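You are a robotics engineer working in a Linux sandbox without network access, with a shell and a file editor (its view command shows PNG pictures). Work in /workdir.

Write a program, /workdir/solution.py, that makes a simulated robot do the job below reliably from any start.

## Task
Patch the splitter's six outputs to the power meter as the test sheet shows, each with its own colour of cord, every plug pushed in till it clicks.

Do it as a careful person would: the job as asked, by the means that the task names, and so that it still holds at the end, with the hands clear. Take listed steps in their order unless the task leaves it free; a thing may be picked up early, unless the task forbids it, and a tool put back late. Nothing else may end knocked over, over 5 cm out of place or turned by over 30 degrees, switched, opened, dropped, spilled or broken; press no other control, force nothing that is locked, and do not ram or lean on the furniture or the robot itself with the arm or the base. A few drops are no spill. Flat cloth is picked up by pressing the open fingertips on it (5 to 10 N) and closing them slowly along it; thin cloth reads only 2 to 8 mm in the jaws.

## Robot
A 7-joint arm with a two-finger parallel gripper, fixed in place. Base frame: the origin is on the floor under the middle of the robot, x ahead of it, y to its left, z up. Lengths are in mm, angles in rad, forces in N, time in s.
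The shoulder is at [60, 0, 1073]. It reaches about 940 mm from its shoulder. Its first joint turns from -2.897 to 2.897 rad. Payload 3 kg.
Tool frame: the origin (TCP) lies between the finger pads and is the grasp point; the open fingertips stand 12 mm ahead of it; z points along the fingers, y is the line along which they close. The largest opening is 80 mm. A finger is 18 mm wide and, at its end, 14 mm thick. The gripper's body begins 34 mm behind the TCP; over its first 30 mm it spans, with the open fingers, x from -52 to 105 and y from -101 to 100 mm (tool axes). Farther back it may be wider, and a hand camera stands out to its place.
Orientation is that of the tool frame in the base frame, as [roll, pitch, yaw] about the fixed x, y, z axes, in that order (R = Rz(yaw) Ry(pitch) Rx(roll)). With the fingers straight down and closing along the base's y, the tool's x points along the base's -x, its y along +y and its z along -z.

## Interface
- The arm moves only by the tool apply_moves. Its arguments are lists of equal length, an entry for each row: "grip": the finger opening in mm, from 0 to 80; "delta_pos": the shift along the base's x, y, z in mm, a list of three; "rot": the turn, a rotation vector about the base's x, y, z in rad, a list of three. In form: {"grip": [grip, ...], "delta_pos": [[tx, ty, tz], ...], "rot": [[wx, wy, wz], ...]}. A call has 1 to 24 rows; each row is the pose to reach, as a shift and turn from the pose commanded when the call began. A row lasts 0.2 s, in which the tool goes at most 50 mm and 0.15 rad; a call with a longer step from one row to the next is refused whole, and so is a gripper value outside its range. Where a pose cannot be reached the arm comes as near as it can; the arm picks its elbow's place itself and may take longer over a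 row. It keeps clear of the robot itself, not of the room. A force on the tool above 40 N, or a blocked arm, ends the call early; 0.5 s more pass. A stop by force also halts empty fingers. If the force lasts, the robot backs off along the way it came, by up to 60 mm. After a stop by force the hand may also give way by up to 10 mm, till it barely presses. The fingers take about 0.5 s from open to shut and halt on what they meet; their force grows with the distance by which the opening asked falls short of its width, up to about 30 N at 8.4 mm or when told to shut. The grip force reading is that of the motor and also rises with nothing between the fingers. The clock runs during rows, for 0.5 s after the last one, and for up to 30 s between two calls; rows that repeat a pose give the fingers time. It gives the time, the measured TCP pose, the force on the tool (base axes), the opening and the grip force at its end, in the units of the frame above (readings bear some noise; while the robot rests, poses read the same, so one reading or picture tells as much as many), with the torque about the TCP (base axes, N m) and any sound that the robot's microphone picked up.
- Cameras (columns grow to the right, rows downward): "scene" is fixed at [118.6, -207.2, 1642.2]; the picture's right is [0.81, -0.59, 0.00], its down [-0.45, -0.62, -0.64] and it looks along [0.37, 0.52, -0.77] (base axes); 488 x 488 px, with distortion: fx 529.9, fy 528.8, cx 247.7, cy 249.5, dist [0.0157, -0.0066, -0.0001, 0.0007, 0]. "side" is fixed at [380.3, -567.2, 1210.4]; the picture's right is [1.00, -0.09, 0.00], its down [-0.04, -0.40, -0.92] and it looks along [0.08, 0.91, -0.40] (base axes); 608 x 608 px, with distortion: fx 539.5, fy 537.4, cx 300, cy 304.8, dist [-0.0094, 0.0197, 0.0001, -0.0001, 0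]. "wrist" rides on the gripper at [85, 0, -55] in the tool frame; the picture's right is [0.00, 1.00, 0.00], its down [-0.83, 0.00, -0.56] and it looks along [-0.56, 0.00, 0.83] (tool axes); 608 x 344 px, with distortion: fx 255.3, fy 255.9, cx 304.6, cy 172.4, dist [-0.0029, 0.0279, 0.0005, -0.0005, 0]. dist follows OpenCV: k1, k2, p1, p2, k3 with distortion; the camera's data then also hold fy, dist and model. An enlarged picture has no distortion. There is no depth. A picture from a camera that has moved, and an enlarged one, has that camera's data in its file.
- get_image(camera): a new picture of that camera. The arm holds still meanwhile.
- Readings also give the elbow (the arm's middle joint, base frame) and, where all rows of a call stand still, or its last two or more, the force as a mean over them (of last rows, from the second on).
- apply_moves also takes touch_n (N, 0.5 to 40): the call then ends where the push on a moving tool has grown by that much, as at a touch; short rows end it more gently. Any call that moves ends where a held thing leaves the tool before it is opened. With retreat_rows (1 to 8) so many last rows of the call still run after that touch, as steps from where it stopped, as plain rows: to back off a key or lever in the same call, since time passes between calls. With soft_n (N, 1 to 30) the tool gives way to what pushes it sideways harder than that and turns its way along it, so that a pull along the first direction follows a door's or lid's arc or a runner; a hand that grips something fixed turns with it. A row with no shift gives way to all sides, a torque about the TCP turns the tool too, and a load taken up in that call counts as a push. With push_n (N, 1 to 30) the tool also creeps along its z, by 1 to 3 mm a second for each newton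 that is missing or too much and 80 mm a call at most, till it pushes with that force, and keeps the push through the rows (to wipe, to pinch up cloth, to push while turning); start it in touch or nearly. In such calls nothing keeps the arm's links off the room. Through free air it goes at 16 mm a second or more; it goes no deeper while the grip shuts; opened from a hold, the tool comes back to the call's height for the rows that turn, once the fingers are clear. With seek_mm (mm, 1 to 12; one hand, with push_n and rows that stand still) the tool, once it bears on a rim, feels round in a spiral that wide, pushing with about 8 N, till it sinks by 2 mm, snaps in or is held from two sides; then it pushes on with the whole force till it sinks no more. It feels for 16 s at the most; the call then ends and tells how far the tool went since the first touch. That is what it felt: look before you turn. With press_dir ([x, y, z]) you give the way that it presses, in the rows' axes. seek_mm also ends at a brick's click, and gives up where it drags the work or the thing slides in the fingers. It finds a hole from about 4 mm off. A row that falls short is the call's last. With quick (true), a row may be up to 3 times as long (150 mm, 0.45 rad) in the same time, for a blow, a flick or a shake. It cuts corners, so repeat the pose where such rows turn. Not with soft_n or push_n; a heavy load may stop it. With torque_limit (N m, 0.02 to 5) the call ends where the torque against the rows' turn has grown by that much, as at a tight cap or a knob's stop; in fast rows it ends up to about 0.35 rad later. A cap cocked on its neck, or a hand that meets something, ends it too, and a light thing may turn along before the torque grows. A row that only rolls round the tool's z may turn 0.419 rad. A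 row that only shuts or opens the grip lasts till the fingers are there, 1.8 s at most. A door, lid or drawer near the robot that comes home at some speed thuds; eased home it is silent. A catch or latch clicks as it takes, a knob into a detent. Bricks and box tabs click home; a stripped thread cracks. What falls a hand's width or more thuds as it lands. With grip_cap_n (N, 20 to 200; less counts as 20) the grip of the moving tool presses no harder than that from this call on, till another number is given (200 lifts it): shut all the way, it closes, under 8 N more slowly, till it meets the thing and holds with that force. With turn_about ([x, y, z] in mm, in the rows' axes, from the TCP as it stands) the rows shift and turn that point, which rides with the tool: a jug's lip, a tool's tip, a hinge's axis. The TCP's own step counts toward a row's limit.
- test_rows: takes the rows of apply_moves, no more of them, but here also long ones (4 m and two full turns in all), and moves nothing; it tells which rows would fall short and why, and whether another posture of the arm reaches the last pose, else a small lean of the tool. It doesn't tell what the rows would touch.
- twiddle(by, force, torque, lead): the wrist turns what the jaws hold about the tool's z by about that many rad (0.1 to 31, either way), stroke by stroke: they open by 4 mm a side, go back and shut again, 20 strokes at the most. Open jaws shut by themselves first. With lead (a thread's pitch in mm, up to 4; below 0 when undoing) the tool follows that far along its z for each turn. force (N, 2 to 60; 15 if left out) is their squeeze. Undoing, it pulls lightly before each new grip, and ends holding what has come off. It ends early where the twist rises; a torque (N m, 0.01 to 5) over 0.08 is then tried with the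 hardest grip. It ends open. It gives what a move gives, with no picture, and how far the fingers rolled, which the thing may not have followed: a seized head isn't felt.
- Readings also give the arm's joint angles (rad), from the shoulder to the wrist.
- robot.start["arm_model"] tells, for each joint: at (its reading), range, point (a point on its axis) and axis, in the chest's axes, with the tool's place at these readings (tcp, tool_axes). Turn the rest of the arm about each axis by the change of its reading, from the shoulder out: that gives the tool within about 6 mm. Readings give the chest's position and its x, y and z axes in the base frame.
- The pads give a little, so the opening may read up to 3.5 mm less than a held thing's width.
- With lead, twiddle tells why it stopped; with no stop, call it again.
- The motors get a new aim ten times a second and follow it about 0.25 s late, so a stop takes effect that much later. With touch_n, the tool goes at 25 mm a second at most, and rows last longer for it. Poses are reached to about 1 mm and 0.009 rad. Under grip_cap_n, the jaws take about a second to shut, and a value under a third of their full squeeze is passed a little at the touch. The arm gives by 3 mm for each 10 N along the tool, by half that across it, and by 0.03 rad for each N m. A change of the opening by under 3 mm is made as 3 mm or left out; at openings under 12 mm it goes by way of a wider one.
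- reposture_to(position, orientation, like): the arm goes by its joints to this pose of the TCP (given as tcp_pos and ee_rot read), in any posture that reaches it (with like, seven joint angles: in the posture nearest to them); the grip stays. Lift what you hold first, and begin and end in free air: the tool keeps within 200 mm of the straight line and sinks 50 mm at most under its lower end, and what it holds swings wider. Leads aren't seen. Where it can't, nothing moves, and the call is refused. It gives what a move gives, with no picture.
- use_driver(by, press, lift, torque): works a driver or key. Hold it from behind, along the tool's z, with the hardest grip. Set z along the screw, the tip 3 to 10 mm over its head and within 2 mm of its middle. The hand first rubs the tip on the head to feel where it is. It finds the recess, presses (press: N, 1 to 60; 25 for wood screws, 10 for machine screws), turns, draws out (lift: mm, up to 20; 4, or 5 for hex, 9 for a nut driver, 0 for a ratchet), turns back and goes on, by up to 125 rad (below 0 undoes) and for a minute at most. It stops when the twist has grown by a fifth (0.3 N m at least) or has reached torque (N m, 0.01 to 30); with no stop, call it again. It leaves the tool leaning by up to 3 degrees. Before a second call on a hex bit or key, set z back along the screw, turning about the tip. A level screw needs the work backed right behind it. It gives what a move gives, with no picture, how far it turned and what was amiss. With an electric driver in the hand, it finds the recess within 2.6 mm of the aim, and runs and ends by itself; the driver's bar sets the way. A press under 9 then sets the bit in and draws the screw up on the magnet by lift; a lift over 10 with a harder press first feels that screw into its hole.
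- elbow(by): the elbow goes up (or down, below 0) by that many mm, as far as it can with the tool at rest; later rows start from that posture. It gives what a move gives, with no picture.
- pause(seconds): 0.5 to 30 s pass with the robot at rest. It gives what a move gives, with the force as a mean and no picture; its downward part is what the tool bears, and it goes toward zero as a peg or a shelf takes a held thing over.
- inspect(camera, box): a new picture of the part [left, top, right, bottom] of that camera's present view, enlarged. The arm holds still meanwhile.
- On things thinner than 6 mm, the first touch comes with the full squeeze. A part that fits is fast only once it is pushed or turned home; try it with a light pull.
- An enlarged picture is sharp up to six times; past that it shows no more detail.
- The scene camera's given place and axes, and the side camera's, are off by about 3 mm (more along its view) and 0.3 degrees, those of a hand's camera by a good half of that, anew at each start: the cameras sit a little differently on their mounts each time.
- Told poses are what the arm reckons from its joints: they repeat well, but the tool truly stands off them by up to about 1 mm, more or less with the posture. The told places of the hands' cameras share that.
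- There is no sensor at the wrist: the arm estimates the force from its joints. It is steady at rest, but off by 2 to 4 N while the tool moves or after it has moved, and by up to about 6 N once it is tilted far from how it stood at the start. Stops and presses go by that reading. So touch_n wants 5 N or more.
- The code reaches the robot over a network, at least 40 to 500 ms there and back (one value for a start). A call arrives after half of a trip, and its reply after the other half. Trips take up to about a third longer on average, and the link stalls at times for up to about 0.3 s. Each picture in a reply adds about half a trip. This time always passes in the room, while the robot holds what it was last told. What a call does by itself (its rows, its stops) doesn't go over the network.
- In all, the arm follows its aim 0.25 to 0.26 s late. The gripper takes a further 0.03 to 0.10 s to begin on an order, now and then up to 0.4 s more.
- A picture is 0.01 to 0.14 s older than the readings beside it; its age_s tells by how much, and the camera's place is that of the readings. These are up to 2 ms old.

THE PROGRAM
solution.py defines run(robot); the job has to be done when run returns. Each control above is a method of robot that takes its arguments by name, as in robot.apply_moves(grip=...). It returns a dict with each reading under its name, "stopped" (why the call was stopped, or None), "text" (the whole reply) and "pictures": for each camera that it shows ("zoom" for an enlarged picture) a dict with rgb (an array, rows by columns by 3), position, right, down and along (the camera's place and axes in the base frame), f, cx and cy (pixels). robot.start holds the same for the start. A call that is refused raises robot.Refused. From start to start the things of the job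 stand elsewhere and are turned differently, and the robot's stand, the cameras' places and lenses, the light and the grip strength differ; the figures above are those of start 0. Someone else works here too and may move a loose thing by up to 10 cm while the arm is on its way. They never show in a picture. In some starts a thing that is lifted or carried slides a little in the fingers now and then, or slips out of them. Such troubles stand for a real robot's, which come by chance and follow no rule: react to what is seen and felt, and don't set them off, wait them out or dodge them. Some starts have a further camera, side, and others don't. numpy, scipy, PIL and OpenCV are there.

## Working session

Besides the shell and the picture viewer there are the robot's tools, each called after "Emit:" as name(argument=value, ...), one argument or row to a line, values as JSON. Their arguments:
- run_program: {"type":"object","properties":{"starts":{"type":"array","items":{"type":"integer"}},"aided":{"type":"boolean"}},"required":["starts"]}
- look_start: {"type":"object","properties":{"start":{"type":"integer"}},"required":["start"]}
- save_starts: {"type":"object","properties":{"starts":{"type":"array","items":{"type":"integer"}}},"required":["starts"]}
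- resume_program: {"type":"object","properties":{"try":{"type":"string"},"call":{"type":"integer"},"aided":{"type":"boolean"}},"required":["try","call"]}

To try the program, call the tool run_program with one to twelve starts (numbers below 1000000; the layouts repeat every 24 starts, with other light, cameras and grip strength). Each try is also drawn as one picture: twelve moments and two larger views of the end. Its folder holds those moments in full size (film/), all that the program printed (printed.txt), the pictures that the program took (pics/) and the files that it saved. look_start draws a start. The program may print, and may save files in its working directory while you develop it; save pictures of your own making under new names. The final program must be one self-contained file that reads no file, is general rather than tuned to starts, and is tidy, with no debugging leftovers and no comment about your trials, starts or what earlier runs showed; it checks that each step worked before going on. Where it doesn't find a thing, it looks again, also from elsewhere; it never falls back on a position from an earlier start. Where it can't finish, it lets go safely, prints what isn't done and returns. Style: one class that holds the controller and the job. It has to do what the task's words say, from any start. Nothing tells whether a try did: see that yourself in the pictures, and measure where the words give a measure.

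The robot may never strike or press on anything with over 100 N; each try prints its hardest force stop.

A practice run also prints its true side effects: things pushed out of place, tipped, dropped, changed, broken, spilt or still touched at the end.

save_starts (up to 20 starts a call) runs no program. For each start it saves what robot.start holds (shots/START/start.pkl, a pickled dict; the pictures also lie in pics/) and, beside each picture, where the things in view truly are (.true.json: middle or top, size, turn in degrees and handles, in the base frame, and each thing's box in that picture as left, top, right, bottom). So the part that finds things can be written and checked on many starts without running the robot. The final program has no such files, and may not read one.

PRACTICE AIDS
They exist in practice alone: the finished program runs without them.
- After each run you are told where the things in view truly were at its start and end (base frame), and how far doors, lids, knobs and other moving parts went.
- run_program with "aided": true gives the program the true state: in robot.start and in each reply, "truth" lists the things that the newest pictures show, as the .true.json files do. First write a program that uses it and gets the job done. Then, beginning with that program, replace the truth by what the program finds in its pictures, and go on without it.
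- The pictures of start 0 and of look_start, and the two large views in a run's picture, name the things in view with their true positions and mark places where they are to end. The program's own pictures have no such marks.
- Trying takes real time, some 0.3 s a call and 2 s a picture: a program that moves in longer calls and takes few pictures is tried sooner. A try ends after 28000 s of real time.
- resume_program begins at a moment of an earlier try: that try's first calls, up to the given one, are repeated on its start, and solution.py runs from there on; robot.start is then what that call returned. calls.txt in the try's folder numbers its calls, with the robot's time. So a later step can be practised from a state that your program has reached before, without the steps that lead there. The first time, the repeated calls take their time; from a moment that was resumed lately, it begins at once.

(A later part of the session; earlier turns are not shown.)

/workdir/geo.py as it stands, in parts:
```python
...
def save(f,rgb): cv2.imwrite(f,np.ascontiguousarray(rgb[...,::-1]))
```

Emit:
run_program(
  starts=[276,277,278,279,280,281,282,283,284,285,286,287],
)

```text
start 276: the program ran to its end; ended at 1000 s after 491 calls; force stops 0; side effects: none; picture: runs/088_start276/film.png
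truly, at the start (base frame, mm): blue patch cord middle [254.0, 563.0, 742.0]; blue plug middle [56.0, 785.0, 744.0], turned 42.0 degrees; blue plug middle [453.0, 340.0, 744.0], turned -138.0 degrees; orange patch cord middle [294.0, 322.0, 742.0]; orange plug middle [58.0, 503.0, 744.0], turned 53.0 degrees; orange plug middle [534.0, 149.0, 744.0], turned -129.0 degrees; green patch cord middle [314.0, 637.0, 742.0]; green plug middle [89.0, 832.0, 744.0], turned 49.0 degrees; green plug middle [536.0, 438.0, 744.0], turned -131.0 degrees; brown patch cord middle [339.0, 350.0, 742.0]; brown plug middle [147.0, 574.0, 744.0], turned 39.0 degrees; brown plug middle [513.0, 112.0, 744.0], turned -140.0 degrees; red patch cord middle [424.0, 410.0, 742.0]; red plug middle [243.0, 645.0, 744.0], turned 47.0 degrees; red plug middle [588.0, 161.0, 744.0], turned -147.0 degrees; yellow patch cord middle [228.0, 429.0, 742.0]
truly, at the end (base frame, mm): blue patch cord middle [258.0, 536.0, 754.0]; blue plug middle [206.0, 745.0, 782.0], turned -40.0 degrees; blue plug middle [486.0, 499.0, 782.0], turned -45.0 degrees; orange patch cord middle [241.0, 525.0, 756.0]; orange plug middle [235.0, 721.0, 782.0], turned -40.0 degrees; orange plug middle [432.0, 552.0, 782.0], turned -45.0 degrees; green patch cord middle [318.0, 486.0, 754.0]; green plug middle [264.0, 697.0, 782.0], turned -40.0 degrees; green plug middle [539.0, 444.0, 781.0], turned -45.0 degrees; brown patch cord middle [297.0, 477.0, 756.0]; brown plug middle [294.0, 673.0, 782.0], turned -40.0 degrees; brown plug middle [458.0, 525.0, 782.0], turned -45.0 degrees; red patch cord middle [351.0, 440.0, 754.0]; red plug middle [323.0, 648.0, 782.0], turned -40.0 degrees; red plug middle [566.0, 418.0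, 782.0], turned -45.0 degrees; yellow patch cord middle [314.0, 463.0, 756.0]
sheet: 1 blue C, 2 orange A, 3 green E, 4 brown B, 5 red F, 6 yellow D
the red plug at output 5 was pressed home
the green plug at output 3 was pressed home
the green plug at channel E was pressed home
the brown plug at output 4 clicked in
the red plug at channel F clicked in
the blue plug at channel C clicked in
the orange plug at output 2 clicked in
the yellow plug at channel D clicked in
the orange plug at channel A clicked in
the blue plug at output 1 clicked in
the yellow plug at output 6 clicked in
the brown plug at channel B clicked in
all twelve plugs are seated

start 277: the program ran to its end; ended at 672 s after 365 calls; force stops 0; side effects: none; picture: runs/088_start277/film.png
truly, at the start (base frame, mm): blue patch cord middle [458.0, 377.0, 742.0]; blue plug middle [458.0, 676.0, 744.0], turned 0.0 degrees; blue plug middle [455.0, 79.0, 744.0], turned 177.0 degrees; orange patch cord middle [334.0, 263.0, 742.0]; orange plug middle [342.0, 561.0, 744.0], turned -2.0 degrees; orange plug middle [326.0, -36.0, 744.0], turned 178.0 degrees; green patch cord middle [556.0, 354.0, 742.0]; green plug middle [536.0, 651.0, 744.0], turned 4.0 degrees; green plug middle [577.0, 56.0, 744.0], turned -176.0 degrees; brown patch cord middle [419.0, 262.0, 742.0]; brown plug middle [430.0, 560.0, 744.0], turned -2.0 degrees; brown plug middle [408.0, -36.0, 744.0], turned 178.0 degrees; red patch cord middle [501.0, 281.0, 742.0]; red plug middle [554.0, 574.0, 744.0], turned -10.0 degrees; red plug middle [448.0, -12.0, 744.0], turned 168.0 degrees; yellow patch cord middle [393.0, 427.0, 742.0]
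truly, at the end (base frame, mm): blue patch cord middle [463.0, 390.0, 755.0]; blue plug middle [568.0, 596.0, 782.0], turned -87.0 degrees; blue plug middle [594.0, 239.0, 782.0], turned -88.0 degrees; orange patch cord middle [437.0, 419.0, 755.0]; orange plug middle [569.0, 558.0, 782.0], turned -87.0 degrees; orange plug middle [593.0, 315.0, 782.0], turned -88.0 degrees; green patch cord middle [467.0, 350.0, 756.0]; green plug middle [572.0, 521.0, 782.0], turned -88.0 degrees; green plug middle [597.0, 163.0, 782.0], turned -88.0 degrees; brown patch cord middle [451.0, 333.0, 756.0]; brown plug middle [572.0, 482.0, 782.0], turned -87.0 degrees; brown plug middle [592.0, 277.0, 782.0], turned -88.0 degrees; red patch cord middle [488.0, 297.0, 753.0]; red plug middle [574.0, 445.0, 782.0], turned -88.0 degrees; red plug middle [599.0, 125.0, 782.0], turned -88.0 degrees; yellow patch cord middle [441.0, 323.0, 756.0]
sheet: 1 blue C, 2 orange A, 3 green E, 4 brown B, 5 red F, 6 yellow D
the red plug at output 5 clicked in
the green plug at channel E clicked in
the brown plug at output 4 clicked in
the green plug at output 3 clicked in
the orange plug at output 2 clicked in
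the yellow plug at channel D clicked in
the blue plug at channel C clicked in
the blue plug at output 1 clicked in
the orange plug at channel A clicked in
the yellow plug at output 6 clicked in
the red plug at channel F clicked in
the brown plug at channel B clicked in
all twelve plugs are seated

start 278: the program ran to its end; ended at 852 s after 457 calls; force stops 0; side effects: none; picture: runs/088_start278/film.png
truly, at the start (base frame, mm): blue patch cord middle [430.0, -461.0, 742.0]; blue plug middle [727.0, -483.0, 744.0], turned -94.0 degrees; blue plug middle [132.0, -439.0, 744.0], turned 86.0 degrees; orange patch cord middle [377.0, -343.0, 742.0]; orange plug middle [675.0, -342.0, 744.0], turned -90.0 degrees; orange plug middle [79.0, -344.0, 744.0], turned 90.0 degrees; green patch cord middle [323.0, -612.0, 742.0]; green plug middle [618.0, -569.0, 744.0], turned -82.0 degrees; green plug middle [28.0, -656.0, 744.0], turned 98.0 degrees; brown patch cord middle [291.0, -386.0, 742.0]; brown plug middle [586.0, -426.0, 744.0], turned -97.0 degrees; brown plug middle [-5.0, -359.0, 744.0], turned 84.0 degrees; red patch cord middle [249.0, -505.0, 742.0]; red plug middle [547.0, -499.0, 744.0], turned -89.0 degrees; red plug middle [-49.0, -512.0, 744.0], turned 91.0 degrees; yellow patch cord middle [280.0, -402.0, 742.0]
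truly, at the end (base frame, mm): blue patch cord middle [427.0, -488.0, 754.0]; blue plug middle [626.0, -611.0, 782.0], turned 177.0 degrees; blue plug middle [238.0, -596.0, 782.0], turned -176.0 degrees; orange patch cord middle [440.0, -461.0, 755.0]; orange plug middle [588.0, -609.0, 782.0], turned 176.0 degrees; orange plug middle [314.0, -589.0, 782.0], turned -175.0 degrees; green patch cord middle [329.0, -502.0, 751.0]; green plug middle [550.0, -606.0, 782.0], turned 177.0 degrees; green plug middle [162.0, -603.0, 782.0], turned -175.0 degrees; brown patch cord middle [362.0, -464.0, 754.0]; brown plug middle [512.0, -602.0, 782.0], turned 176.0 degrees; brown plug middle [276.0, -593.0, 782.0], turned -175.0 degrees; red patch cord middle [283.0, -488.0, 753.0]; red plug middle [474.0, -600.0, 782.0], turned 176.0 degrees; red plug middle [124.0, -606.0, 782.0], turned -175.0 degrees; yellow patch cord middle [306.0, -456.0, 756.0]
sheet: 1 blue C, 2 orange A, 3 green E, 4 brown B, 5 red F, 6 yellow D
the blue plug at channel C clicked in
the green plug at output 3 clicked in
the red plug at output 5 clicked in
the brown plug at output 4 clicked in
the yellow plug at output 6 clicked in
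the green plug at channel E clicked in
the blue plug at output 1 clicked in
the orange plug at channel A clicked in
the orange plug at output 2 clicked in
the red plug at channel F clicked in
the brown plug at channel B clicked in
the yellow plug at channel D clicked in
all twelve plugs are seated

start 279: the program ran to its end; ended at 855 s after 411 calls; force stops 0; side effects: none; picture: runs/088_start279/film.png
truly, at the start (base frame, mm): blue patch cord middle [559.0, 235.0, 742.0]; blue plug middle [565.0, 533.0, 744.0], turned -1.0 degrees; blue plug middle [553.0, -63.0, 744.0], turned 179.0 degrees; orange patch cord middle [476.0, 179.0, 742.0]; orange plug middle [461.0, 476.0, 744.0], turned 3.0 degrees; orange plug middle [492.0, -118.0, 744.0], turned -177.0 degrees; green patch cord middle [653.0, 219.0, 742.0]; green plug middle [637.0, 517.0, 744.0], turned 3.0 degrees; green plug middle [668.0, -79.0, 744.0], turned -177.0 degrees; brown patch cord middle [625.0, 358.0, 742.0]; brown plug middle [631.0, 656.0, 744.0], turned -1.0 degrees; brown plug middle [619.0, 59.0, 744.0], turned 179.0 degrees; red patch cord middle [596.0, 140.0, 742.0]; red plug middle [613.0, 438.0, 744.0], turned -3.0 degrees; red plug middle [578.0, -158.0, 744.0], turned 177.0 degrees; yellow patch cord middle [465.0, 338.0, 742.0]
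truly, at the end (base frame, mm): blue patch cord middle [560.0, 274.0, 755.0]; blue plug middle [649.0, 493.0, 782.0], turned -76.0 degrees; blue plug middle [708.0, 136.0, 782.0], turned -88.0 degrees; orange patch cord middle [548.0, 285.0, 756.0]; orange plug middle [659.0, 457.0, 782.0], turned -77.0 degrees; orange plug middle [705.0, 212.0, 782.0], turned -89.0 degrees; green patch cord middle [574.0, 230.0, 754.0]; green plug middle [666.0, 420.0, 782.0], turned -77.0 degrees; green plug middle [710.0, 60.0, 782.0], turned -88.0 degrees; brown patch cord middle [545.0, 291.0, 753.0]; brown plug middle [676.0, 383.0, 782.0], turned -77.0 degrees; brown plug middle [705.0, 174.0, 782.0], turned -88.0 degrees; red patch cord middle [571.0, 170.0, 753.0]; red plug middle [684.0, 346.0, 782.0], turned -77.0 degrees; red plug middle [711.0, 22.0, 783.0], turned -89.0 degrees; yellow patch cord middle [560.0, 236.0, 757.0]
sheet: 1 blue C, 2 orange A, 3 green E, 4 brown B, 5 red F, 6 yellow D
the brown plug at channel B clicked in
the green plug at output 3 clicked in
the red plug at output 5 clicked in
the yellow plug at channel D clicked in
the orange plug at output 2 clicked in
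the blue plug at output 1 clicked in
the green plug at channel E clicked in
the blue plug at channel C clicked in
the brown plug at output 4 clicked in
the orange plug at channel A clicked in
the yellow plug at output 6 clicked in
the red plug at channel F clicked in
all twelve plugs are seated

start 280: the program ran to its end; ended at 865 s after 461 calls; force stops 0; side effects: none; picture: runs/088_start280/film.png
truly, at the start (base frame, mm): blue patch cord middle [626.0, 378.0, 742.0]; blue plug middle [420.0, 593.0, 744.0], turned 34.0 degrees; blue plug middle [847.0, 178.0, 744.0], turned -132.0 degrees; orange patch cord middle [471.0, 378.0, 742.0]; orange plug middle [267.0, 596.0, 744.0], turned 43.0 degrees; orange plug middle [675.0, 160.0, 744.0], turned -137.0 degrees; green patch cord middle [529.0, 493.0, 742.0]; green plug middle [326.0, 711.0, 744.0], turned 43.0 degrees; green plug middle [729.0, 272.0, 746.0], turned -140.0 degrees; brown patch cord middle [549.0, 258.0, 742.0]; brown plug middle [346.0, 477.0, 744.0], turned 43.0 degrees; brown plug middle [752.0, 40.0, 744.0], turned -137.0 degrees; red patch cord middle [564.0, 395.0, 742.0]; red plug middle [370.0, 621.0, 744.0], turned 39.0 degrees; red plug middle [761.0, 171.0, 744.0], turned -139.0 degrees; yellow patch cord middle [455.0, 207.0, 742.0]
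truly, at the end (base frame, mm): blue patch cord middle [509.0, 371.0, 751.0]; blue plug middle [431.0, 592.0, 781.0], turned -36.0 degrees; blue plug middle [712.0, 351.0, 782.0], turned -48.0 degrees; orange patch cord middle [470.0, 381.0, 754.0]; orange plug middle [462.0, 570.0, 782.0], turned -37.0 degrees; orange plug middle [661.0, 407.0, 782.0], turned -48.0 degrees; green patch cord middle [536.0, 339.0, 753.0]; green plug middle [491.0, 547.0, 782.0], turned -37.0 degrees; green plug middle [762.0, 293.0, 782.0], turned -48.0 degrees; brown patch cord middle [531.0, 326.0, 754.0]; brown plug middle [522.0, 524.0, 782.0], turned -36.0 degrees; brown plug middle [687.0, 379.0, 782.0], turned -48.0 degrees; red patch cord middle [561.0, 330.0, 754.0]; red plug middle [553.0, 502.0, 782.0], turned -37.0 degrees; red plug middle [787.0, 265.0, 782.0], turned -49.0 degrees; yellow patch cord middle [557.0, 293.0, 757.0]
sheet: 1 blue C, 2 orange A, 3 green E, 4 brown B, 5 red F, 6 yellow D
the green plug at channel E clicked in
the red plug at output 5 clicked in
the blue plug at channel C clicked in
the blue plug at output 1 clicked in
the brown plug at output 4 clicked in
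the orange plug at channel A clicked in
the green plug at output 3 clicked in
the red plug at channel F clicked in
the yellow plug at output 6 clicked in
the orange plug at output 2 clicked in
the brown plug at channel B clicked in
the yellow plug at channel D clicked in
all twelve plugs are seated

start 281: the program ran to its end; ended at 701 s after 357 calls; force stops 0; side effects: none; picture: runs/088_start281/film.png
truly, at the start (base frame, mm): blue patch cord middle [612.0, 170.0, 742.0]; blue plug middle [606.0, 469.0, 744.0], turned 1.0 degrees; blue plug middle [617.0, -128.0, 744.0], turned -179.0 degrees; orange patch cord middle [510.0, 47.0, 742.0]; orange plug middle [510.0, 345.0, 744.0], turned 0.0 degrees; orange plug middle [510.0, -251.0, 744.0], turned 180.0 degrees; green patch cord middle [696.0, 219.0, 742.0]; green plug middle [704.0, 517.0, 744.0], turned -1.0 degrees; green plug middle [688.0, -79.0, 744.0], turned 179.0 degrees; brown patch cord middle [583.0, 72.0, 742.0]; brown plug middle [589.0, 370.0, 744.0], turned -1.0 degrees; brown plug middle [578.0, -227.0, 744.0], turned 179.0 degrees; red patch cord middle [667.0, 89.0, 742.0]; red plug middle [648.0, 386.0, 744.0], turned 4.0 degrees; red plug middle [686.0, -209.0, 744.0], turned -176.0 degrees; yellow patch cord middle [472.0, 109.0, 742.0]
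truly, at the end (base frame, mm): blue patch cord middle [611.0, 220.0, 755.0]; blue plug middle [752.0, 409.0, 782.0], turned -95.0 degrees; blue plug middle [718.0, 40.0, 782.0], turned -97.0 degrees; orange patch cord middle [608.0, 211.0, 756.0]; orange plug middle [750.0, 371.0, 782.0], turned -95.0 degrees; orange plug middle [727.0, 115.0, 782.0], turned -97.0 degrees; green patch cord middle [625.0, 179.0, 753.0]; green plug middle [746.0, 334.0, 782.0], turned -96.0 degrees; green plug middle [709.0, -36.0, 782.0], turned -97.0 degrees; brown patch cord middle [598.0, 156.0, 755.0]; brown plug middle [741.0, 296.0, 782.0], turned -95.0 degrees; brown plug middle [722.0, 77.0, 782.0], turned -96.0 degrees; red patch cord middle [589.0, 93.0, 752.0]; red plug middle [738.0, 258.0, 782.0], turned -96.0 degrees; red plug middle [703.0, -73.0, 782.0], turned -97.0 degrees; yellow patch cord middle [577.0, 128.0, 755.0]
sheet: 1 blue C, 2 orange A, 3 green E, 4 brown B, 5 red F, 6 yellow D
the blue plug at channel C clicked in
the red plug at output 5 clicked in
the brown plug at output 4 clicked in
the orange plug at output 2 clicked in
the green plug at channel E clicked in
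the yellow plug at output 6 clicked in
the blue plug at output 1 clicked in
the red plug at channel F clicked in
the green plug at output 3 clicked in
the orange plug at channel A clicked in
the brown plug at channel B clicked in
the yellow plug at channel D clicked in
all twelve plugs are seated

start 282: the program ran to its end; ended at 2308 s after 1186 calls; force stops 2, the hardest at 55 N; side effects: none; picture: runs/088_start282/film.png
truly, at the start (base frame, mm): blue patch cord middle [515.0, 183.0, 743.0]; blue plug middle [456.0, 425.0, 748.0], turned 69.0 degrees; blue plug middle [491.0, -109.0, 744.0], turned 171.0 degrees; orange patch cord middle [306.0, 309.0, 742.0]; orange plug middle [307.0, 606.0, 744.0], turned 0.0 degrees; orange plug middle [306.0, 12.0, 744.0], turned 180.0 degrees; green patch cord middle [536.0, 312.0, 742.0]; green plug middle [574.0, 603.0, 744.0], turned -9.0 degrees; green plug middle [474.0, 25.0, 744.0], turned 171.0 degrees; brown patch cord middle [481.0, 337.0, 742.0]; brown plug middle [525.0, 630.0, 744.0], turned -9.0 degrees; brown plug middle [485.0, 42.0, 744.0], turned -179.0 degrees; red patch cord middle [431.0, 167.0, 742.0]; red plug middle [458.0, 464.0, 744.0], turned -5.0 degrees; red plug middle [406.0, -130.0, 744.0], turned 175.0 degrees; yellow patch cord middle [324.0, 231.0, 742.0]
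truly, at the end (base frame, mm): blue patch cord middle [428.0, 321.0, 753.0]; blue plug middle [545.0, 502.0, 782.0], turned -90.0 degrees; blue plug middle [531.0, 148.0, 782.0], turned -97.0 degrees; orange patch cord middle [430.0, 293.0, 760.0]; orange plug middle [546.0, 464.0, 782.0], turned -89.0 degrees; orange plug middle [539.0, 224.0, 782.0], turned -96.0 degrees; green patch cord middle [425.0, 216.0, 758.0]; green plug middle [546.0, 425.0, 781.0], turned -87.0 degrees; green plug middle [522.0, 73.0, 783.0], turned 83.0 degrees; brown patch cord middle [407.0, 272.0, 760.0]; brown plug middle [545.0, 388.0, 782.0], turned -91.0 degrees; brown plug middle [536.0, 186.0, 782.0], turned -96.0 degrees; red patch cord middle [395.0, 201.0, 753.0]; red plug middle [546.0, 350.0, 781.0], turned -90.0 degrees; red plug middle [517.0, 35.0, 782.0], turned -97.0 degrees; yellow patch cord middle [388.0, 219.0, 754.0]
sheet: 1 blue C, 2 orange A, 3 green E, 4 brown B, 5 red F, 6 yellow D
the brown plug at output 4 clicked in
the green plug at output 3 clicked in
the red plug at output 5 clicked in
the blue plug at channel C clicked in
the red plug at channel F clicked in
the yellow plug at output 6 clicked in
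the orange plug at channel A clicked in
the orange plug at output 2 clicked in
the yellow plug at channel D clicked in
the blue plug at output 1 was pressed home
the brown plug at channel B clicked in
the green plug at channel E was pressed home
all twelve plugs are seated

start 283: the program ran to its end; ended at 1421 s after 756 calls; force stops 1, the hardest at 40 N; side effects: none; picture: runs/088_start283/film.png
truly, at the start (base frame, mm): blue patch cord middle [435.0, 374.0, 742.0]; blue plug middle [421.0, 669.0, 744.0], turned 3.0 degrees; blue plug middle [449.0, 79.0, 744.0], turned -177.0 degrees; orange patch cord middle [332.0, 343.0, 742.0]; orange plug middle [351.0, 641.0, 744.0], turned -4.0 degrees; orange plug middle [313.0, 46.0, 744.0], turned 176.0 degrees; green patch cord middle [482.0, 370.0, 742.0]; green plug middle [455.0, 664.0, 744.0], turned 2.0 degrees; green plug middle [519.0, 76.0, 744.0], turned -174.0 degrees; brown patch cord middle [458.0, 213.0, 742.0]; brown plug middle [441.0, 510.0, 744.0], turned 1.0 degrees; brown plug middle [471.0, -84.0, 744.0], turned -177.0 degrees; red patch cord middle [466.0, 284.0, 743.0]; red plug middle [487.0, 577.0, 744.0], turned -4.0 degrees; red plug middle [455.0, -12.0, 744.0], turned -180.0 degrees; yellow patch cord middle [445.0, 366.0, 743.0]
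truly, at the end (base frame, mm): blue patch cord middle [456.0, 339.0, 759.0]; blue plug middle [550.0, 557.0, 782.0], turned -85.0 degrees; blue plug middle [574.0, 192.0, 781.0], turned -88.0 degrees; orange patch cord middle [445.0, 335.0, 759.0]; orange plug middle [553.0, 519.0, 782.0], turned -85.0 degrees; orange plug middle [571.0, 268.0, 782.0], turned -88.0 degrees; green patch cord middle [464.0, 312.0, 752.0]; green plug middle [557.0, 481.0, 782.0], turned 94.0 degrees; green plug middle [574.0, 116.0, 782.0], turned -89.0 degrees; brown patch cord middle [491.0, 253.0, 762.0]; brown plug middle [559.0, 443.0, 782.0], turned -85.0 degrees; brown plug middle [572.0, 230.0, 782.0], turned -88.0 degrees; red patch cord middle [460.0, 246.0, 754.0]; red plug middle [562.0, 406.0, 782.0], turned -86.0 degrees; red plug middle [575.0, 78.0, 782.0], turned -88.0 degrees; yellow patch cord middle [450.0, 254.0, 754.0]
sheet: 1 blue C, 2 orange A, 3 green E, 4 brown B, 5 red F, 6 yellow D
the blue plug at channel C clicked in
the green plug at channel E was pressed home
the red plug at output 5 was pressed home
the brown plug at output 4 clicked in
the yellow plug at channel D clicked in
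the green plug at output 3 clicked in
the brown plug at channel B clicked in
the orange plug at channel A clicked in
the orange plug at output 2 clicked in
the red plug at channel F clicked in
the blue plug at output 1 clicked in
the yellow plug at output 6 clicked in
all twelve plugs are seated

start 284: the program ran to its end; ended at 738 s after 433 calls; force stops 0; side effects: none; picture: runs/088_start284/film.png
truly, at the start (base frame, mm): blue patch cord middle [422.0, 450.0, 742.0]; blue plug middle [221.0, 671.0, 744.0], turned 43.0 degrees; blue plug middle [622.0, 229.0, 744.0], turned -138.0 degrees; orange patch cord middle [350.0, 404.0, 742.0]; orange plug middle [166.0, 636.0, 744.0], turned 39.0 degrees; orange plug middle [534.0, 176.0, 744.0], turned -135.0 degrees; green patch cord middle [497.0, 552.0, 742.0]; green plug middle [329.0, 798.0, 744.0], turned 34.0 degrees; green plug middle [667.0, 307.0, 747.0], turned -145.0 degrees; brown patch cord middle [439.0, 300.0, 742.0]; brown plug middle [195.0, 471.0, 744.0], turned 55.0 degrees; brown plug middle [684.0, 129.0, 744.0], turned -125.0 degrees; red patch cord middle [565.0, 386.0, 742.0]; red plug middle [329.0, 568.0, 744.0], turned 51.0 degrees; red plug middle [803.0, 207.0, 744.0], turned -127.0 degrees; yellow patch cord middle [338.0, 503.0, 742.0]
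truly, at the end (base frame, mm): blue patch cord middle [405.0, 480.0, 756.0]; blue plug middle [373.0, 713.0, 782.0], turned -55.0 degrees; blue plug middle [619.0, 393.0, 782.0], turned -49.0 degrees; orange patch cord middle [390.0, 493.0, 755.0]; orange plug middle [394.0, 682.0, 782.0], turned -56.0 degrees; orange plug middle [569.0, 449.0, 782.0], turned -47.0 degrees; green patch cord middle [442.0, 444.0, 754.0]; green plug middle [415.0, 650.0, 782.0], turned -56.0 degrees; green plug middle [670.0, 336.0, 782.0], turned -49.0 degrees; brown patch cord middle [413.0, 419.0, 755.0]; brown plug middle [438.0, 619.0, 782.0], turned -55.0 degrees; brown plug middle [594.0, 421.0, 782.0], turned -48.0 degrees; red patch cord middle [499.0, 362.0, 754.0]; red plug middle [459.0, 588.0, 782.0], turned -55.0 degrees; red plug middle [695.0, 308.0, 782.0], turned -48.0 degrees; yellow patch cord middle [437.0, 441.0, 755.0]
sheet: 1 blue C, 2 orange A, 3 green E, 4 brown B, 5 red F, 6 yellow D
the orange plug at output 2 clicked in
the green plug at channel E clicked in
the red plug at output 5 clicked in
the yellow plug at channel D clicked in
the green plug at output 3 clicked in
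the orange plug at channel A clicked in
the brown plug at output 4 clicked in
the blue plug at channel C clicked in
the blue plug at output 1 clicked in
the yellow plug at output 6 clicked in
the red plug at channel F clicked in
the brown plug at channel B clicked in
all twelve plugs are seated

start 285: the program ran to its end; ended at 1905 s after 894 calls; force stops 0; side effects: none; picture: runs/088_start285/film.png
truly, at the start (base frame, mm): blue patch cord middle [525.0, 427.0, 742.0]; blue plug middle [497.0, 723.0, 744.0], turned 5.0 degrees; blue plug middle [554.0, 131.0, 744.0], turned -174.0 degrees; orange patch cord middle [409.0, 187.0, 742.0]; orange plug middle [393.0, 480.0, 744.0], turned 3.0 degrees; orange plug middle [425.0, -107.0, 744.0], turned -176.0 degrees; green patch cord middle [543.0, 411.0, 742.0]; green plug middle [546.0, 696.0, 744.0], turned -3.0 degrees; green plug middle [524.0, 131.0, 744.0], turned -170.0 degrees; brown patch cord middle [403.0, 254.0, 742.0]; brown plug middle [413.0, 550.0, 744.0], turned 0.0 degrees; brown plug middle [411.0, -38.0, 744.0], turned -171.0 degrees; red patch cord middle [495.0, 291.0, 742.0]; red plug middle [518.0, 585.0, 745.0], turned -9.0 degrees; red plug middle [489.0, -6.0, 744.0], turned 178.0 degrees; yellow patch cord middle [354.0, 365.0, 742.0]
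truly, at the end (base frame, mm): blue patch cord middle [476.0, 374.0, 757.0]; blue plug middle [556.0, 576.0, 782.0], turned -79.0 degrees; blue plug middle [607.0, 205.0, 782.0], turned -90.0 degrees; orange patch cord middle [487.0, 421.0, 764.0]; orange plug middle [563.0, 539.0, 782.0], turned -80.0 degrees; orange plug middle [607.0, 281.0, 782.0], turned -90.0 degrees; green patch cord middle [474.0, 299.0, 757.0]; green plug middle [569.0, 502.0, 782.0], turned -80.0 degrees; green plug middle [607.0, 129.0, 782.0], turned -90.0 degrees; brown patch cord middle [466.0, 301.0, 757.0]; brown plug middle [576.0, 464.0, 783.0], turned -78.0 degrees; brown plug middle [607.0, 243.0, 782.0], turned -89.0 degrees; red patch cord middle [523.0, 297.0, 761.0]; red plug middle [582.0, 427.0, 782.0], turned -81.0 degrees; red plug middle [607.0, 91.0, 782.0], turned -91.0 degrees; yellow patch cord middle [497.0, 326.0, 765.0]
sheet: 1 blue C, 2 orange A, 3 green E, 4 brown B, 5 red F, 6 yellow D
the red plug at output 5 clicked in
the green plug at output 3 was pressed home
the green plug at channel E clicked in
the red plug at channel F clicked in
the orange plug at output 2 clicked in
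the orange plug at output 2 clicked in
the orange plug at channel A clicked in
the blue plug at output 1 clicked in
the yellow plug at channel D clicked in
the yellow plug at output 6 clicked in
the brown plug at channel B clicked in
the blue plug at channel C clicked in
the brown plug at output 4 clicked in
all twelve plugs are seated

start 286: the program ran to its end; ended at 1754 s after 924 calls; force stops 0; side effects: none; picture: runs/088_start286/film.png
truly, at the start (base frame, mm): blue patch cord middle [669.0, -48.0, 742.0]; blue plug middle [872.0, 169.0, 744.0], turned -43.0 degrees; blue plug middle [462.0, -262.0, 744.0], turned 136.0 degrees; orange patch cord middle [375.0, -96.0, 742.0]; orange plug middle [591.0, 110.0, 744.0], turned -46.0 degrees; orange plug middle [160.0, -302.0, 744.0], turned 134.0 degrees; green patch cord middle [619.0, -206.0, 742.0]; green plug middle [796.0, 34.0, 744.0], turned -36.0 degrees; green plug middle [442.0, -446.0, 744.0], turned 144.0 degrees; brown patch cord middle [636.0, -107.0, 742.0]; brown plug middle [800.0, 137.0, 744.0], turned -36.0 degrees; brown plug middle [453.0, -337.0, 744.0], turned 144.0 degrees; red patch cord middle [559.0, -116.0, 743.0]; red plug middle [768.0, 84.0, 746.0], turned -54.0 degrees; red plug middle [363.0, -336.0, 744.0], turned 135.0 degrees; yellow patch cord middle [639.0, -6.0, 742.0]
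truly, at the end (base frame, mm): blue patch cord middle [587.0, -62.0, 753.0]; blue plug middle [788.0, -4.0, 782.0], turned -130.0 degrees; blue plug middle [553.0, -291.0, 782.0], turned -129.0 degrees; orange patch cord middle [576.0, -70.0, 752.0]; orange plug middle [763.0, -33.0, 781.0], turned -129.0 degrees; orange plug middle [600.0, -232.0, 782.0], turned -128.0 degrees; green patch cord middle [524.0, -126.0, 755.0]; green plug middle [739.0, -63.0, 781.0], turned -129.0 degrees; green plug middle [505.0, -349.0, 782.0], turned -130.0 degrees; brown patch cord middle [536.0, -115.0, 756.0]; brown plug middle [716.0, -92.0, 782.0], turned -130.0 degrees; brown plug middle [576.0, -261.0, 782.0], turned -128.0 degrees; red patch cord middle [486.0, -165.0, 754.0]; red plug middle [691.0, -121.0, 783.0], turned -130.0 degrees; red plug middle [481.0, -379.0, 782.0], turned -129.0 degrees; yellow patch cord middle [508.0, -122.0, 755.0]
sheet: 1 blue C, 2 orange A, 3 green E, 4 brown B, 5 red F, 6 yellow D
the blue plug at channel C clicked in
the brown plug at channel B clicked in
the yellow plug at channel D clicked in
the green plug at channel E clicked in
the red plug at channel F clicked in
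the orange plug at output 2 clicked in
the yellow plug at output 6 clicked in
the blue plug at output 1 clicked in
the orange plug at channel A clicked in
the brown plug at output 4 clicked in
the green plug at output 3 clicked in
the red plug at output 5 clicked in
all twelve plugs are seated

start 287: the program ran to its end; ended at 1034 s after 570 calls; force stops 1, the hardest at 40 N; side effects: none; picture: runs/088_start287/film.png
truly, at the start (base frame, mm): blue patch cord middle [655.0, 47.0, 742.0]; blue plug middle [669.0, 342.0, 744.0], turned -3.0 degrees; blue plug middle [642.0, -250.0, 744.0], turned 179.0 degrees; orange patch cord middle [472.0, -20.0, 742.0]; orange plug middle [419.0, 272.0, 744.0], turned 11.0 degrees; orange plug middle [532.0, -307.0, 744.0], turned -164.0 degrees; green patch cord middle [646.0, 184.0, 743.0]; green plug middle [656.0, 481.0, 744.0], turned 0.0 degrees; green plug middle [653.0, -112.0, 744.0], turned 178.0 degrees; brown patch cord middle [537.0, 106.0, 742.0]; brown plug middle [525.0, 400.0, 744.0], turned -1.0 degrees; brown plug middle [639.0, -159.0, 747.0], turned -139.0 degrees; red patch cord middle [658.0, 31.0, 742.0]; red plug middle [619.0, 323.0, 744.0], turned 3.0 degrees; red plug middle [706.0, -261.0, 744.0], turned -171.0 degrees; yellow patch cord middle [495.0, 167.0, 742.0]
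truly, at the end (base frame, mm): blue patch cord middle [582.0, 183.0, 754.0]; blue plug middle [692.0, 387.0, 782.0], turned -93.0 degrees; blue plug middle [688.0, 7.0, 782.0], turned -89.0 degrees; orange patch cord middle [597.0, 185.0, 757.0]; orange plug middle [689.0, 349.0, 782.0], turned -94.0 degrees; orange plug middle [686.0, 82.0, 783.0], turned -88.0 degrees; green patch cord middle [588.0, 156.0, 754.0]; green plug middle [686.0, 311.0, 782.0], turned -92.0 degrees; green plug middle [689.0, -69.0, 782.0], turned -90.0 degrees; brown patch cord middle [541.0, 145.0, 755.0]; brown plug middle [686.0, 273.0, 782.0], turned -93.0 degrees; brown plug middle [686.0, 45.0, 782.0], turned -89.0 degrees; red patch cord middle [568.0, 75.0, 754.0]; red plug middle [684.0, 235.0, 782.0], turned -93.0 degrees; red plug middle [690.0, -107.0, 782.0], turned -89.0 degrees; yellow patch cord middle [564.0, 137.0, 756.0]
sheet: 1 blue C, 2 orange A, 3 green E, 4 brown B, 5 red F, 6 yellow D
the green plug at output 3 clicked in
the green plug at output 3 clicked in
the red plug at output 5 clicked in
the orange plug at output 2 clicked in
the green plug at channel E clicked in
the yellow plug at channel D clicked in
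the blue plug at output 1 clicked in
the orange plug at channel A clicked in
the blue plug at channel C clicked in
the brown plug at output 4 clicked in
the brown plug at channel B clicked in
the red plug at channel F clicked in
the yellow plug at output 6 clicked in
all twelve plugs are seated
```

```bash
cd /workdir; ls runs/088_start282 runs/088_start282/film; ls runs/088_start282/pics | tail -8; ls runs/088_start283/pics | tail -8; grep -n "press" runs/088_start282/calls.txt | head -3; grep -n "pressed home" -B32 -A8 solution.py | sed -n 1,130p
```

```text
runs/088_start282:
calls.txt
film
film.png
pics
printed.txt
solution.py

runs/088_start282/film:
00_0s.png
01_48s.png
02_103s.png
03_215s.png
04_343s.png
05_526s.png
06_723s.png
07_899s.png
08_1114s.png
09_1529s.png
10_1887s.png
11_2308s.png
993_wrist.json
993_wrist.png
995_wrist.json
995_wrist.png
997_wrist.json
997_wrist.png
999_wrist.json
999_wrist.png
791_wrist.json
791_wrist.png
802_wrist.json
802_wrist.png
815_wrist.json
815_wrist.png
817_wrist.json
817_wrist.png
1535-            self.tries[colour, end, 'refused'] += 1
1536-            if on_side or self.tries[colour, end, 'refused'] % 3 == 0 and self.has_room(colour, end):
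1537-                self.note_rolled(plug)
1538-            self.check_sockets([end])
1539-        return True
1540-
1541-    # ------------------------------------------------------------------ seated plugs
1542-
1543-    def grip_seated(self, colour, end):
1544-        """Take hold of a plug that sticks in its socket."""
1545-        heading = self.boxes[end].heading
1546-        pos = self.socket_for(colour, end) - self.ahead(heading) * 24 + UP * 10
1547-        near = pos - self.ahead(heading) * 8 + UP * 20
1548-        self.grip = self.OPENING
1549-        if self.come_over(near, heading, self.LEAN) and self.creep(near, heading) and self.creep(pos, heading):
1550-            self.settle(pos, heading, self.LEAN)
1551-            self.set_grip(0.0)
1552-        if not self.holding():
1553-            self.withdraw()
1554-        return self.grip == 0
1555-
1556-    def reseat(self, key):
1557-        """Press home a plug that sticks in its socket, or take it away if it is loose there."""
1558-        if not self.grip_seated(*key):
1559-            return
1560-        rest, self.clicks, silent = self.force, 0, key in self.unlatched
1561-        self.press(rest, self.pos + self.ahead(self.heading) * 4)
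1562-        self.wiggle(rest, 3 if silent else 1)
1563-        self.ease_off(rest)
1564-        if self.clicks:
1565-            self.pops -= not silent
1566-            self.unlatched.discard(key)
1567:            print(f'{self.name(*key)} was pressed home')
1568-        elif silent and self.comes_out():
1569-            self.strike_off(key)
1570-            self.give_back(self.boxes[key[1]])
1571-            self.put_down()
1572-            return
1573-        self.withdraw()
1574-
1575-    def strike_off(self, key):
```

View /workdir/runs/088_start282/film.png

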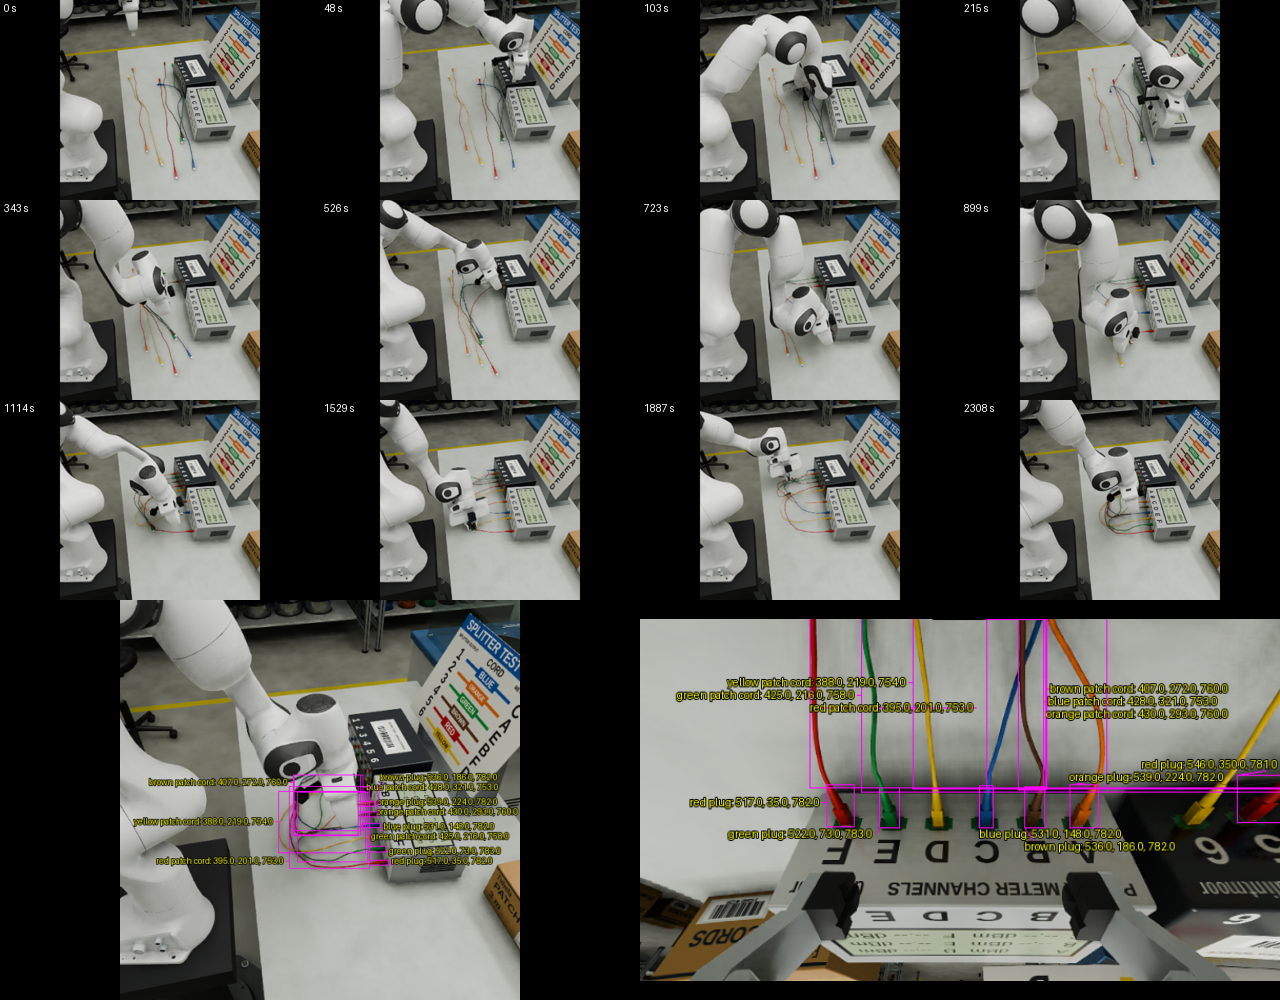

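```bash
cd /workdir; grep -n "def check_sockets" -A42 solution.py; grep -n "def note(" -A22 solution.py; tail -12 runs/088_start282/calls.txt | cut -c1-200; for s in 276 282 283; do ls runs/088_start$s/pics/*.png | awk -F/ '{print $NF}' | sort -n | tail -5 | tr '\n' ' '; echo; done; cmp solution.py runs/088_start282/solution.py && echo same
```

```text
1590:    def check_sockets(self, ends=(0, 1)):
1591-        """Compare the sockets with the record: strike off the empty ones and press home what came unlatched."""
1592-        doubtful = []
1593-        for end in ends:
1594-            view = self.remeasure(self.boxes[end])
1595-            for colour in self.sheet:
1596-                key = colour, end
1597-                if not self.is_filled(view, *key):
1598-                    self.pops = max(self.pops - (key in self.plugged), 0)
1599-                    self.strike_off(key)
1600-                elif key in self.unlatched or key not in self.plugged:
1601-                    self.plugged.add(key)
1602-                    self.unlatched.add(key)
1603-                    self.tries[colour, end, 'reseat'] += 1
1604-                    doubtful += [(np.inf, key)] * (self.tries[colour, end, 'reseat'] < 5)
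1605-                elif self.pops:
1606-                    doubtful.append((self.bare_nose(view, *key), key))
1607-        for _, key in sorted(doubtful, reverse=True):
1608-            if self.pops or key in self.unlatched:
1609-                self.reseat(key)
1610-        if len(ends) == 2:
1611-            self.pops = 0
1612-
1613-    # ------------------------------------------------------------------ cords caught behind a box's foot
1614-
1615-    def outer_side(self, end):
1616-        """1 if a box's right wall faces away from its neighbour, -1 if its left does."""
1617-        return np.sign((self.boxes[end].centre - self.boxes[1 - end].centre) @ self.right(self.boxes[end].heading))
1618-
1619-    def cords_at_wall(self, view, corner, forward, outward, side):
1620-        """The cords that come out from under a side wall, which begins at that corner, behind the front foot."""
1621-        depths, snags = np.arange(-20.0, 120.0), []
1622-        strip = corner + depths[:, None, None] * forward + np.arange(6, 16)[:, None] * outward
1623-        rgb = cv2.GaussianBlur(self.colours_at(view, strip), (0, 0), 0.8)
1624-        seen = self.sample(self.open_view(view), self.project(view, strip))
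1625-        for colour, tint in self.tints(rgb / np.maximum(median_filter(rgb, (21, 1, 1)), 30)).items():
1626-            crossing = np.sort(cv2.dilate(tint * seen, np.ones((7, 1), np.uint8)))[:, 3]
1627-            profile = np.convolve(crossing, np.ones(7) / 7, 'same')
1628-            depth = depths[profile.argmax()]
1629-            if profile.max() > 0.33 and depth > self.FOOT_DEPTHS[0]:
1630-                snags.append(SimpleNamespace(colour=colour, side=side, point=corner + forward * max(depth, 36)))
1631-        return snags
1632-
195:    def note(self, reply):
196-        self.reply = self.listen(reply)
197-        self.pos = np.array(reply['tcp_pos'], float)
198-        self.rot = Rotation.from_euler('xyz', reply['ee_rot'])
199-        self.force = np.array(reply['force'], float)
200-        self.heading, self.roll, pitch = self.rot.as_euler('ZXY')
201-        self.lean = self.wrap(np.pi - pitch)
202-
203-    def rows(self, shifts, turns=None, **options):
204-        shifts = np.array(shifts, float)
205-        turns = np.zeros_like(shifts) if turns is None else np.array(turns)
206-        self.note(self.robot.apply_moves(grip=[self.grip] * len(shifts), delta_pos=shifts.tolist(),
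207-                                         rot=turns.tolist(), **options))
208-
209-    def turn_between(self, start, start_heading, end, end_heading):
210-        """The change of heading between two poses, the way round that the wrist allows."""
211-        low = np.radians(-160)
212-        swing = self.wrap(self.azimuth(end) - self.azimuth(start))
213-        return (swing + self.wrap(end_heading - self.azimuth(end), low)
214-                - self.wrap(start_heading - self.azimuth(start), low))
215-
216-    def move(self, pos, heading=None, lean=None, roll=0.0, step=45.0, **options):
217-        """Go in a straight line; tells whether the hand got there."""
1175 2291.9 s apply_moves
1176 2293.1 s apply_moves
1177 2294.3 s apply_moves
1178 2297.3 s apply_moves
1179 2298.3 s apply_moves
1180 2300.1 s apply_moves
1181 2301.2 s apply_moves
1182 2302.7 s apply_moves
1183 2305.2 s apply_moves
1184 2305.3 s get_image
1185 2308.0 s apply_moves
1186 2308.1 s get_image
501_wrist.png 514_wrist.png 525_wrist.png 541_wrist.png 543_wrist.png 
1214_wrist.png 1224_wrist.png 1238_wrist.png 1255_wrist.png 1257_wrist.png 
780_wrist.png 791_wrist.png 802_wrist.png 815_wrist.png 817_wrist.png 
same
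```

```bash
cd /workdir; cat > /tmp/m.py <<'EOF'
import glob,os
from PIL import Image, ImageDraw
for part,starts in enumerate((range(276,282),range(282,288))):
    W,H=608,230
    im=Image.new('RGB',(2*W,6*H))
    d=ImageDraw.Draw(im)
    for r,s in enumerate(starts):
        ps=sorted(glob.glob(f'runs/088_start{s}/pics/*_wrist.png'),key=lambda p:int(os.path.basename(p).split('_')[0]))[-2:]
        for c,p in enumerate(ps):
            a=Image.open(p).convert('RGB').crop((104,110,504,261)).rotate(180).resize((W,H),Image.LANCZOS)
            im.paste(a,(c*W,r*H)); d.text((c*W+3,r*H+H-14),str(s),fill=(255,0,255))
    im.save(f'/tmp/ends{part}.png')
EOF
python3 /tmp/m.py
```

```text
(no output)
```

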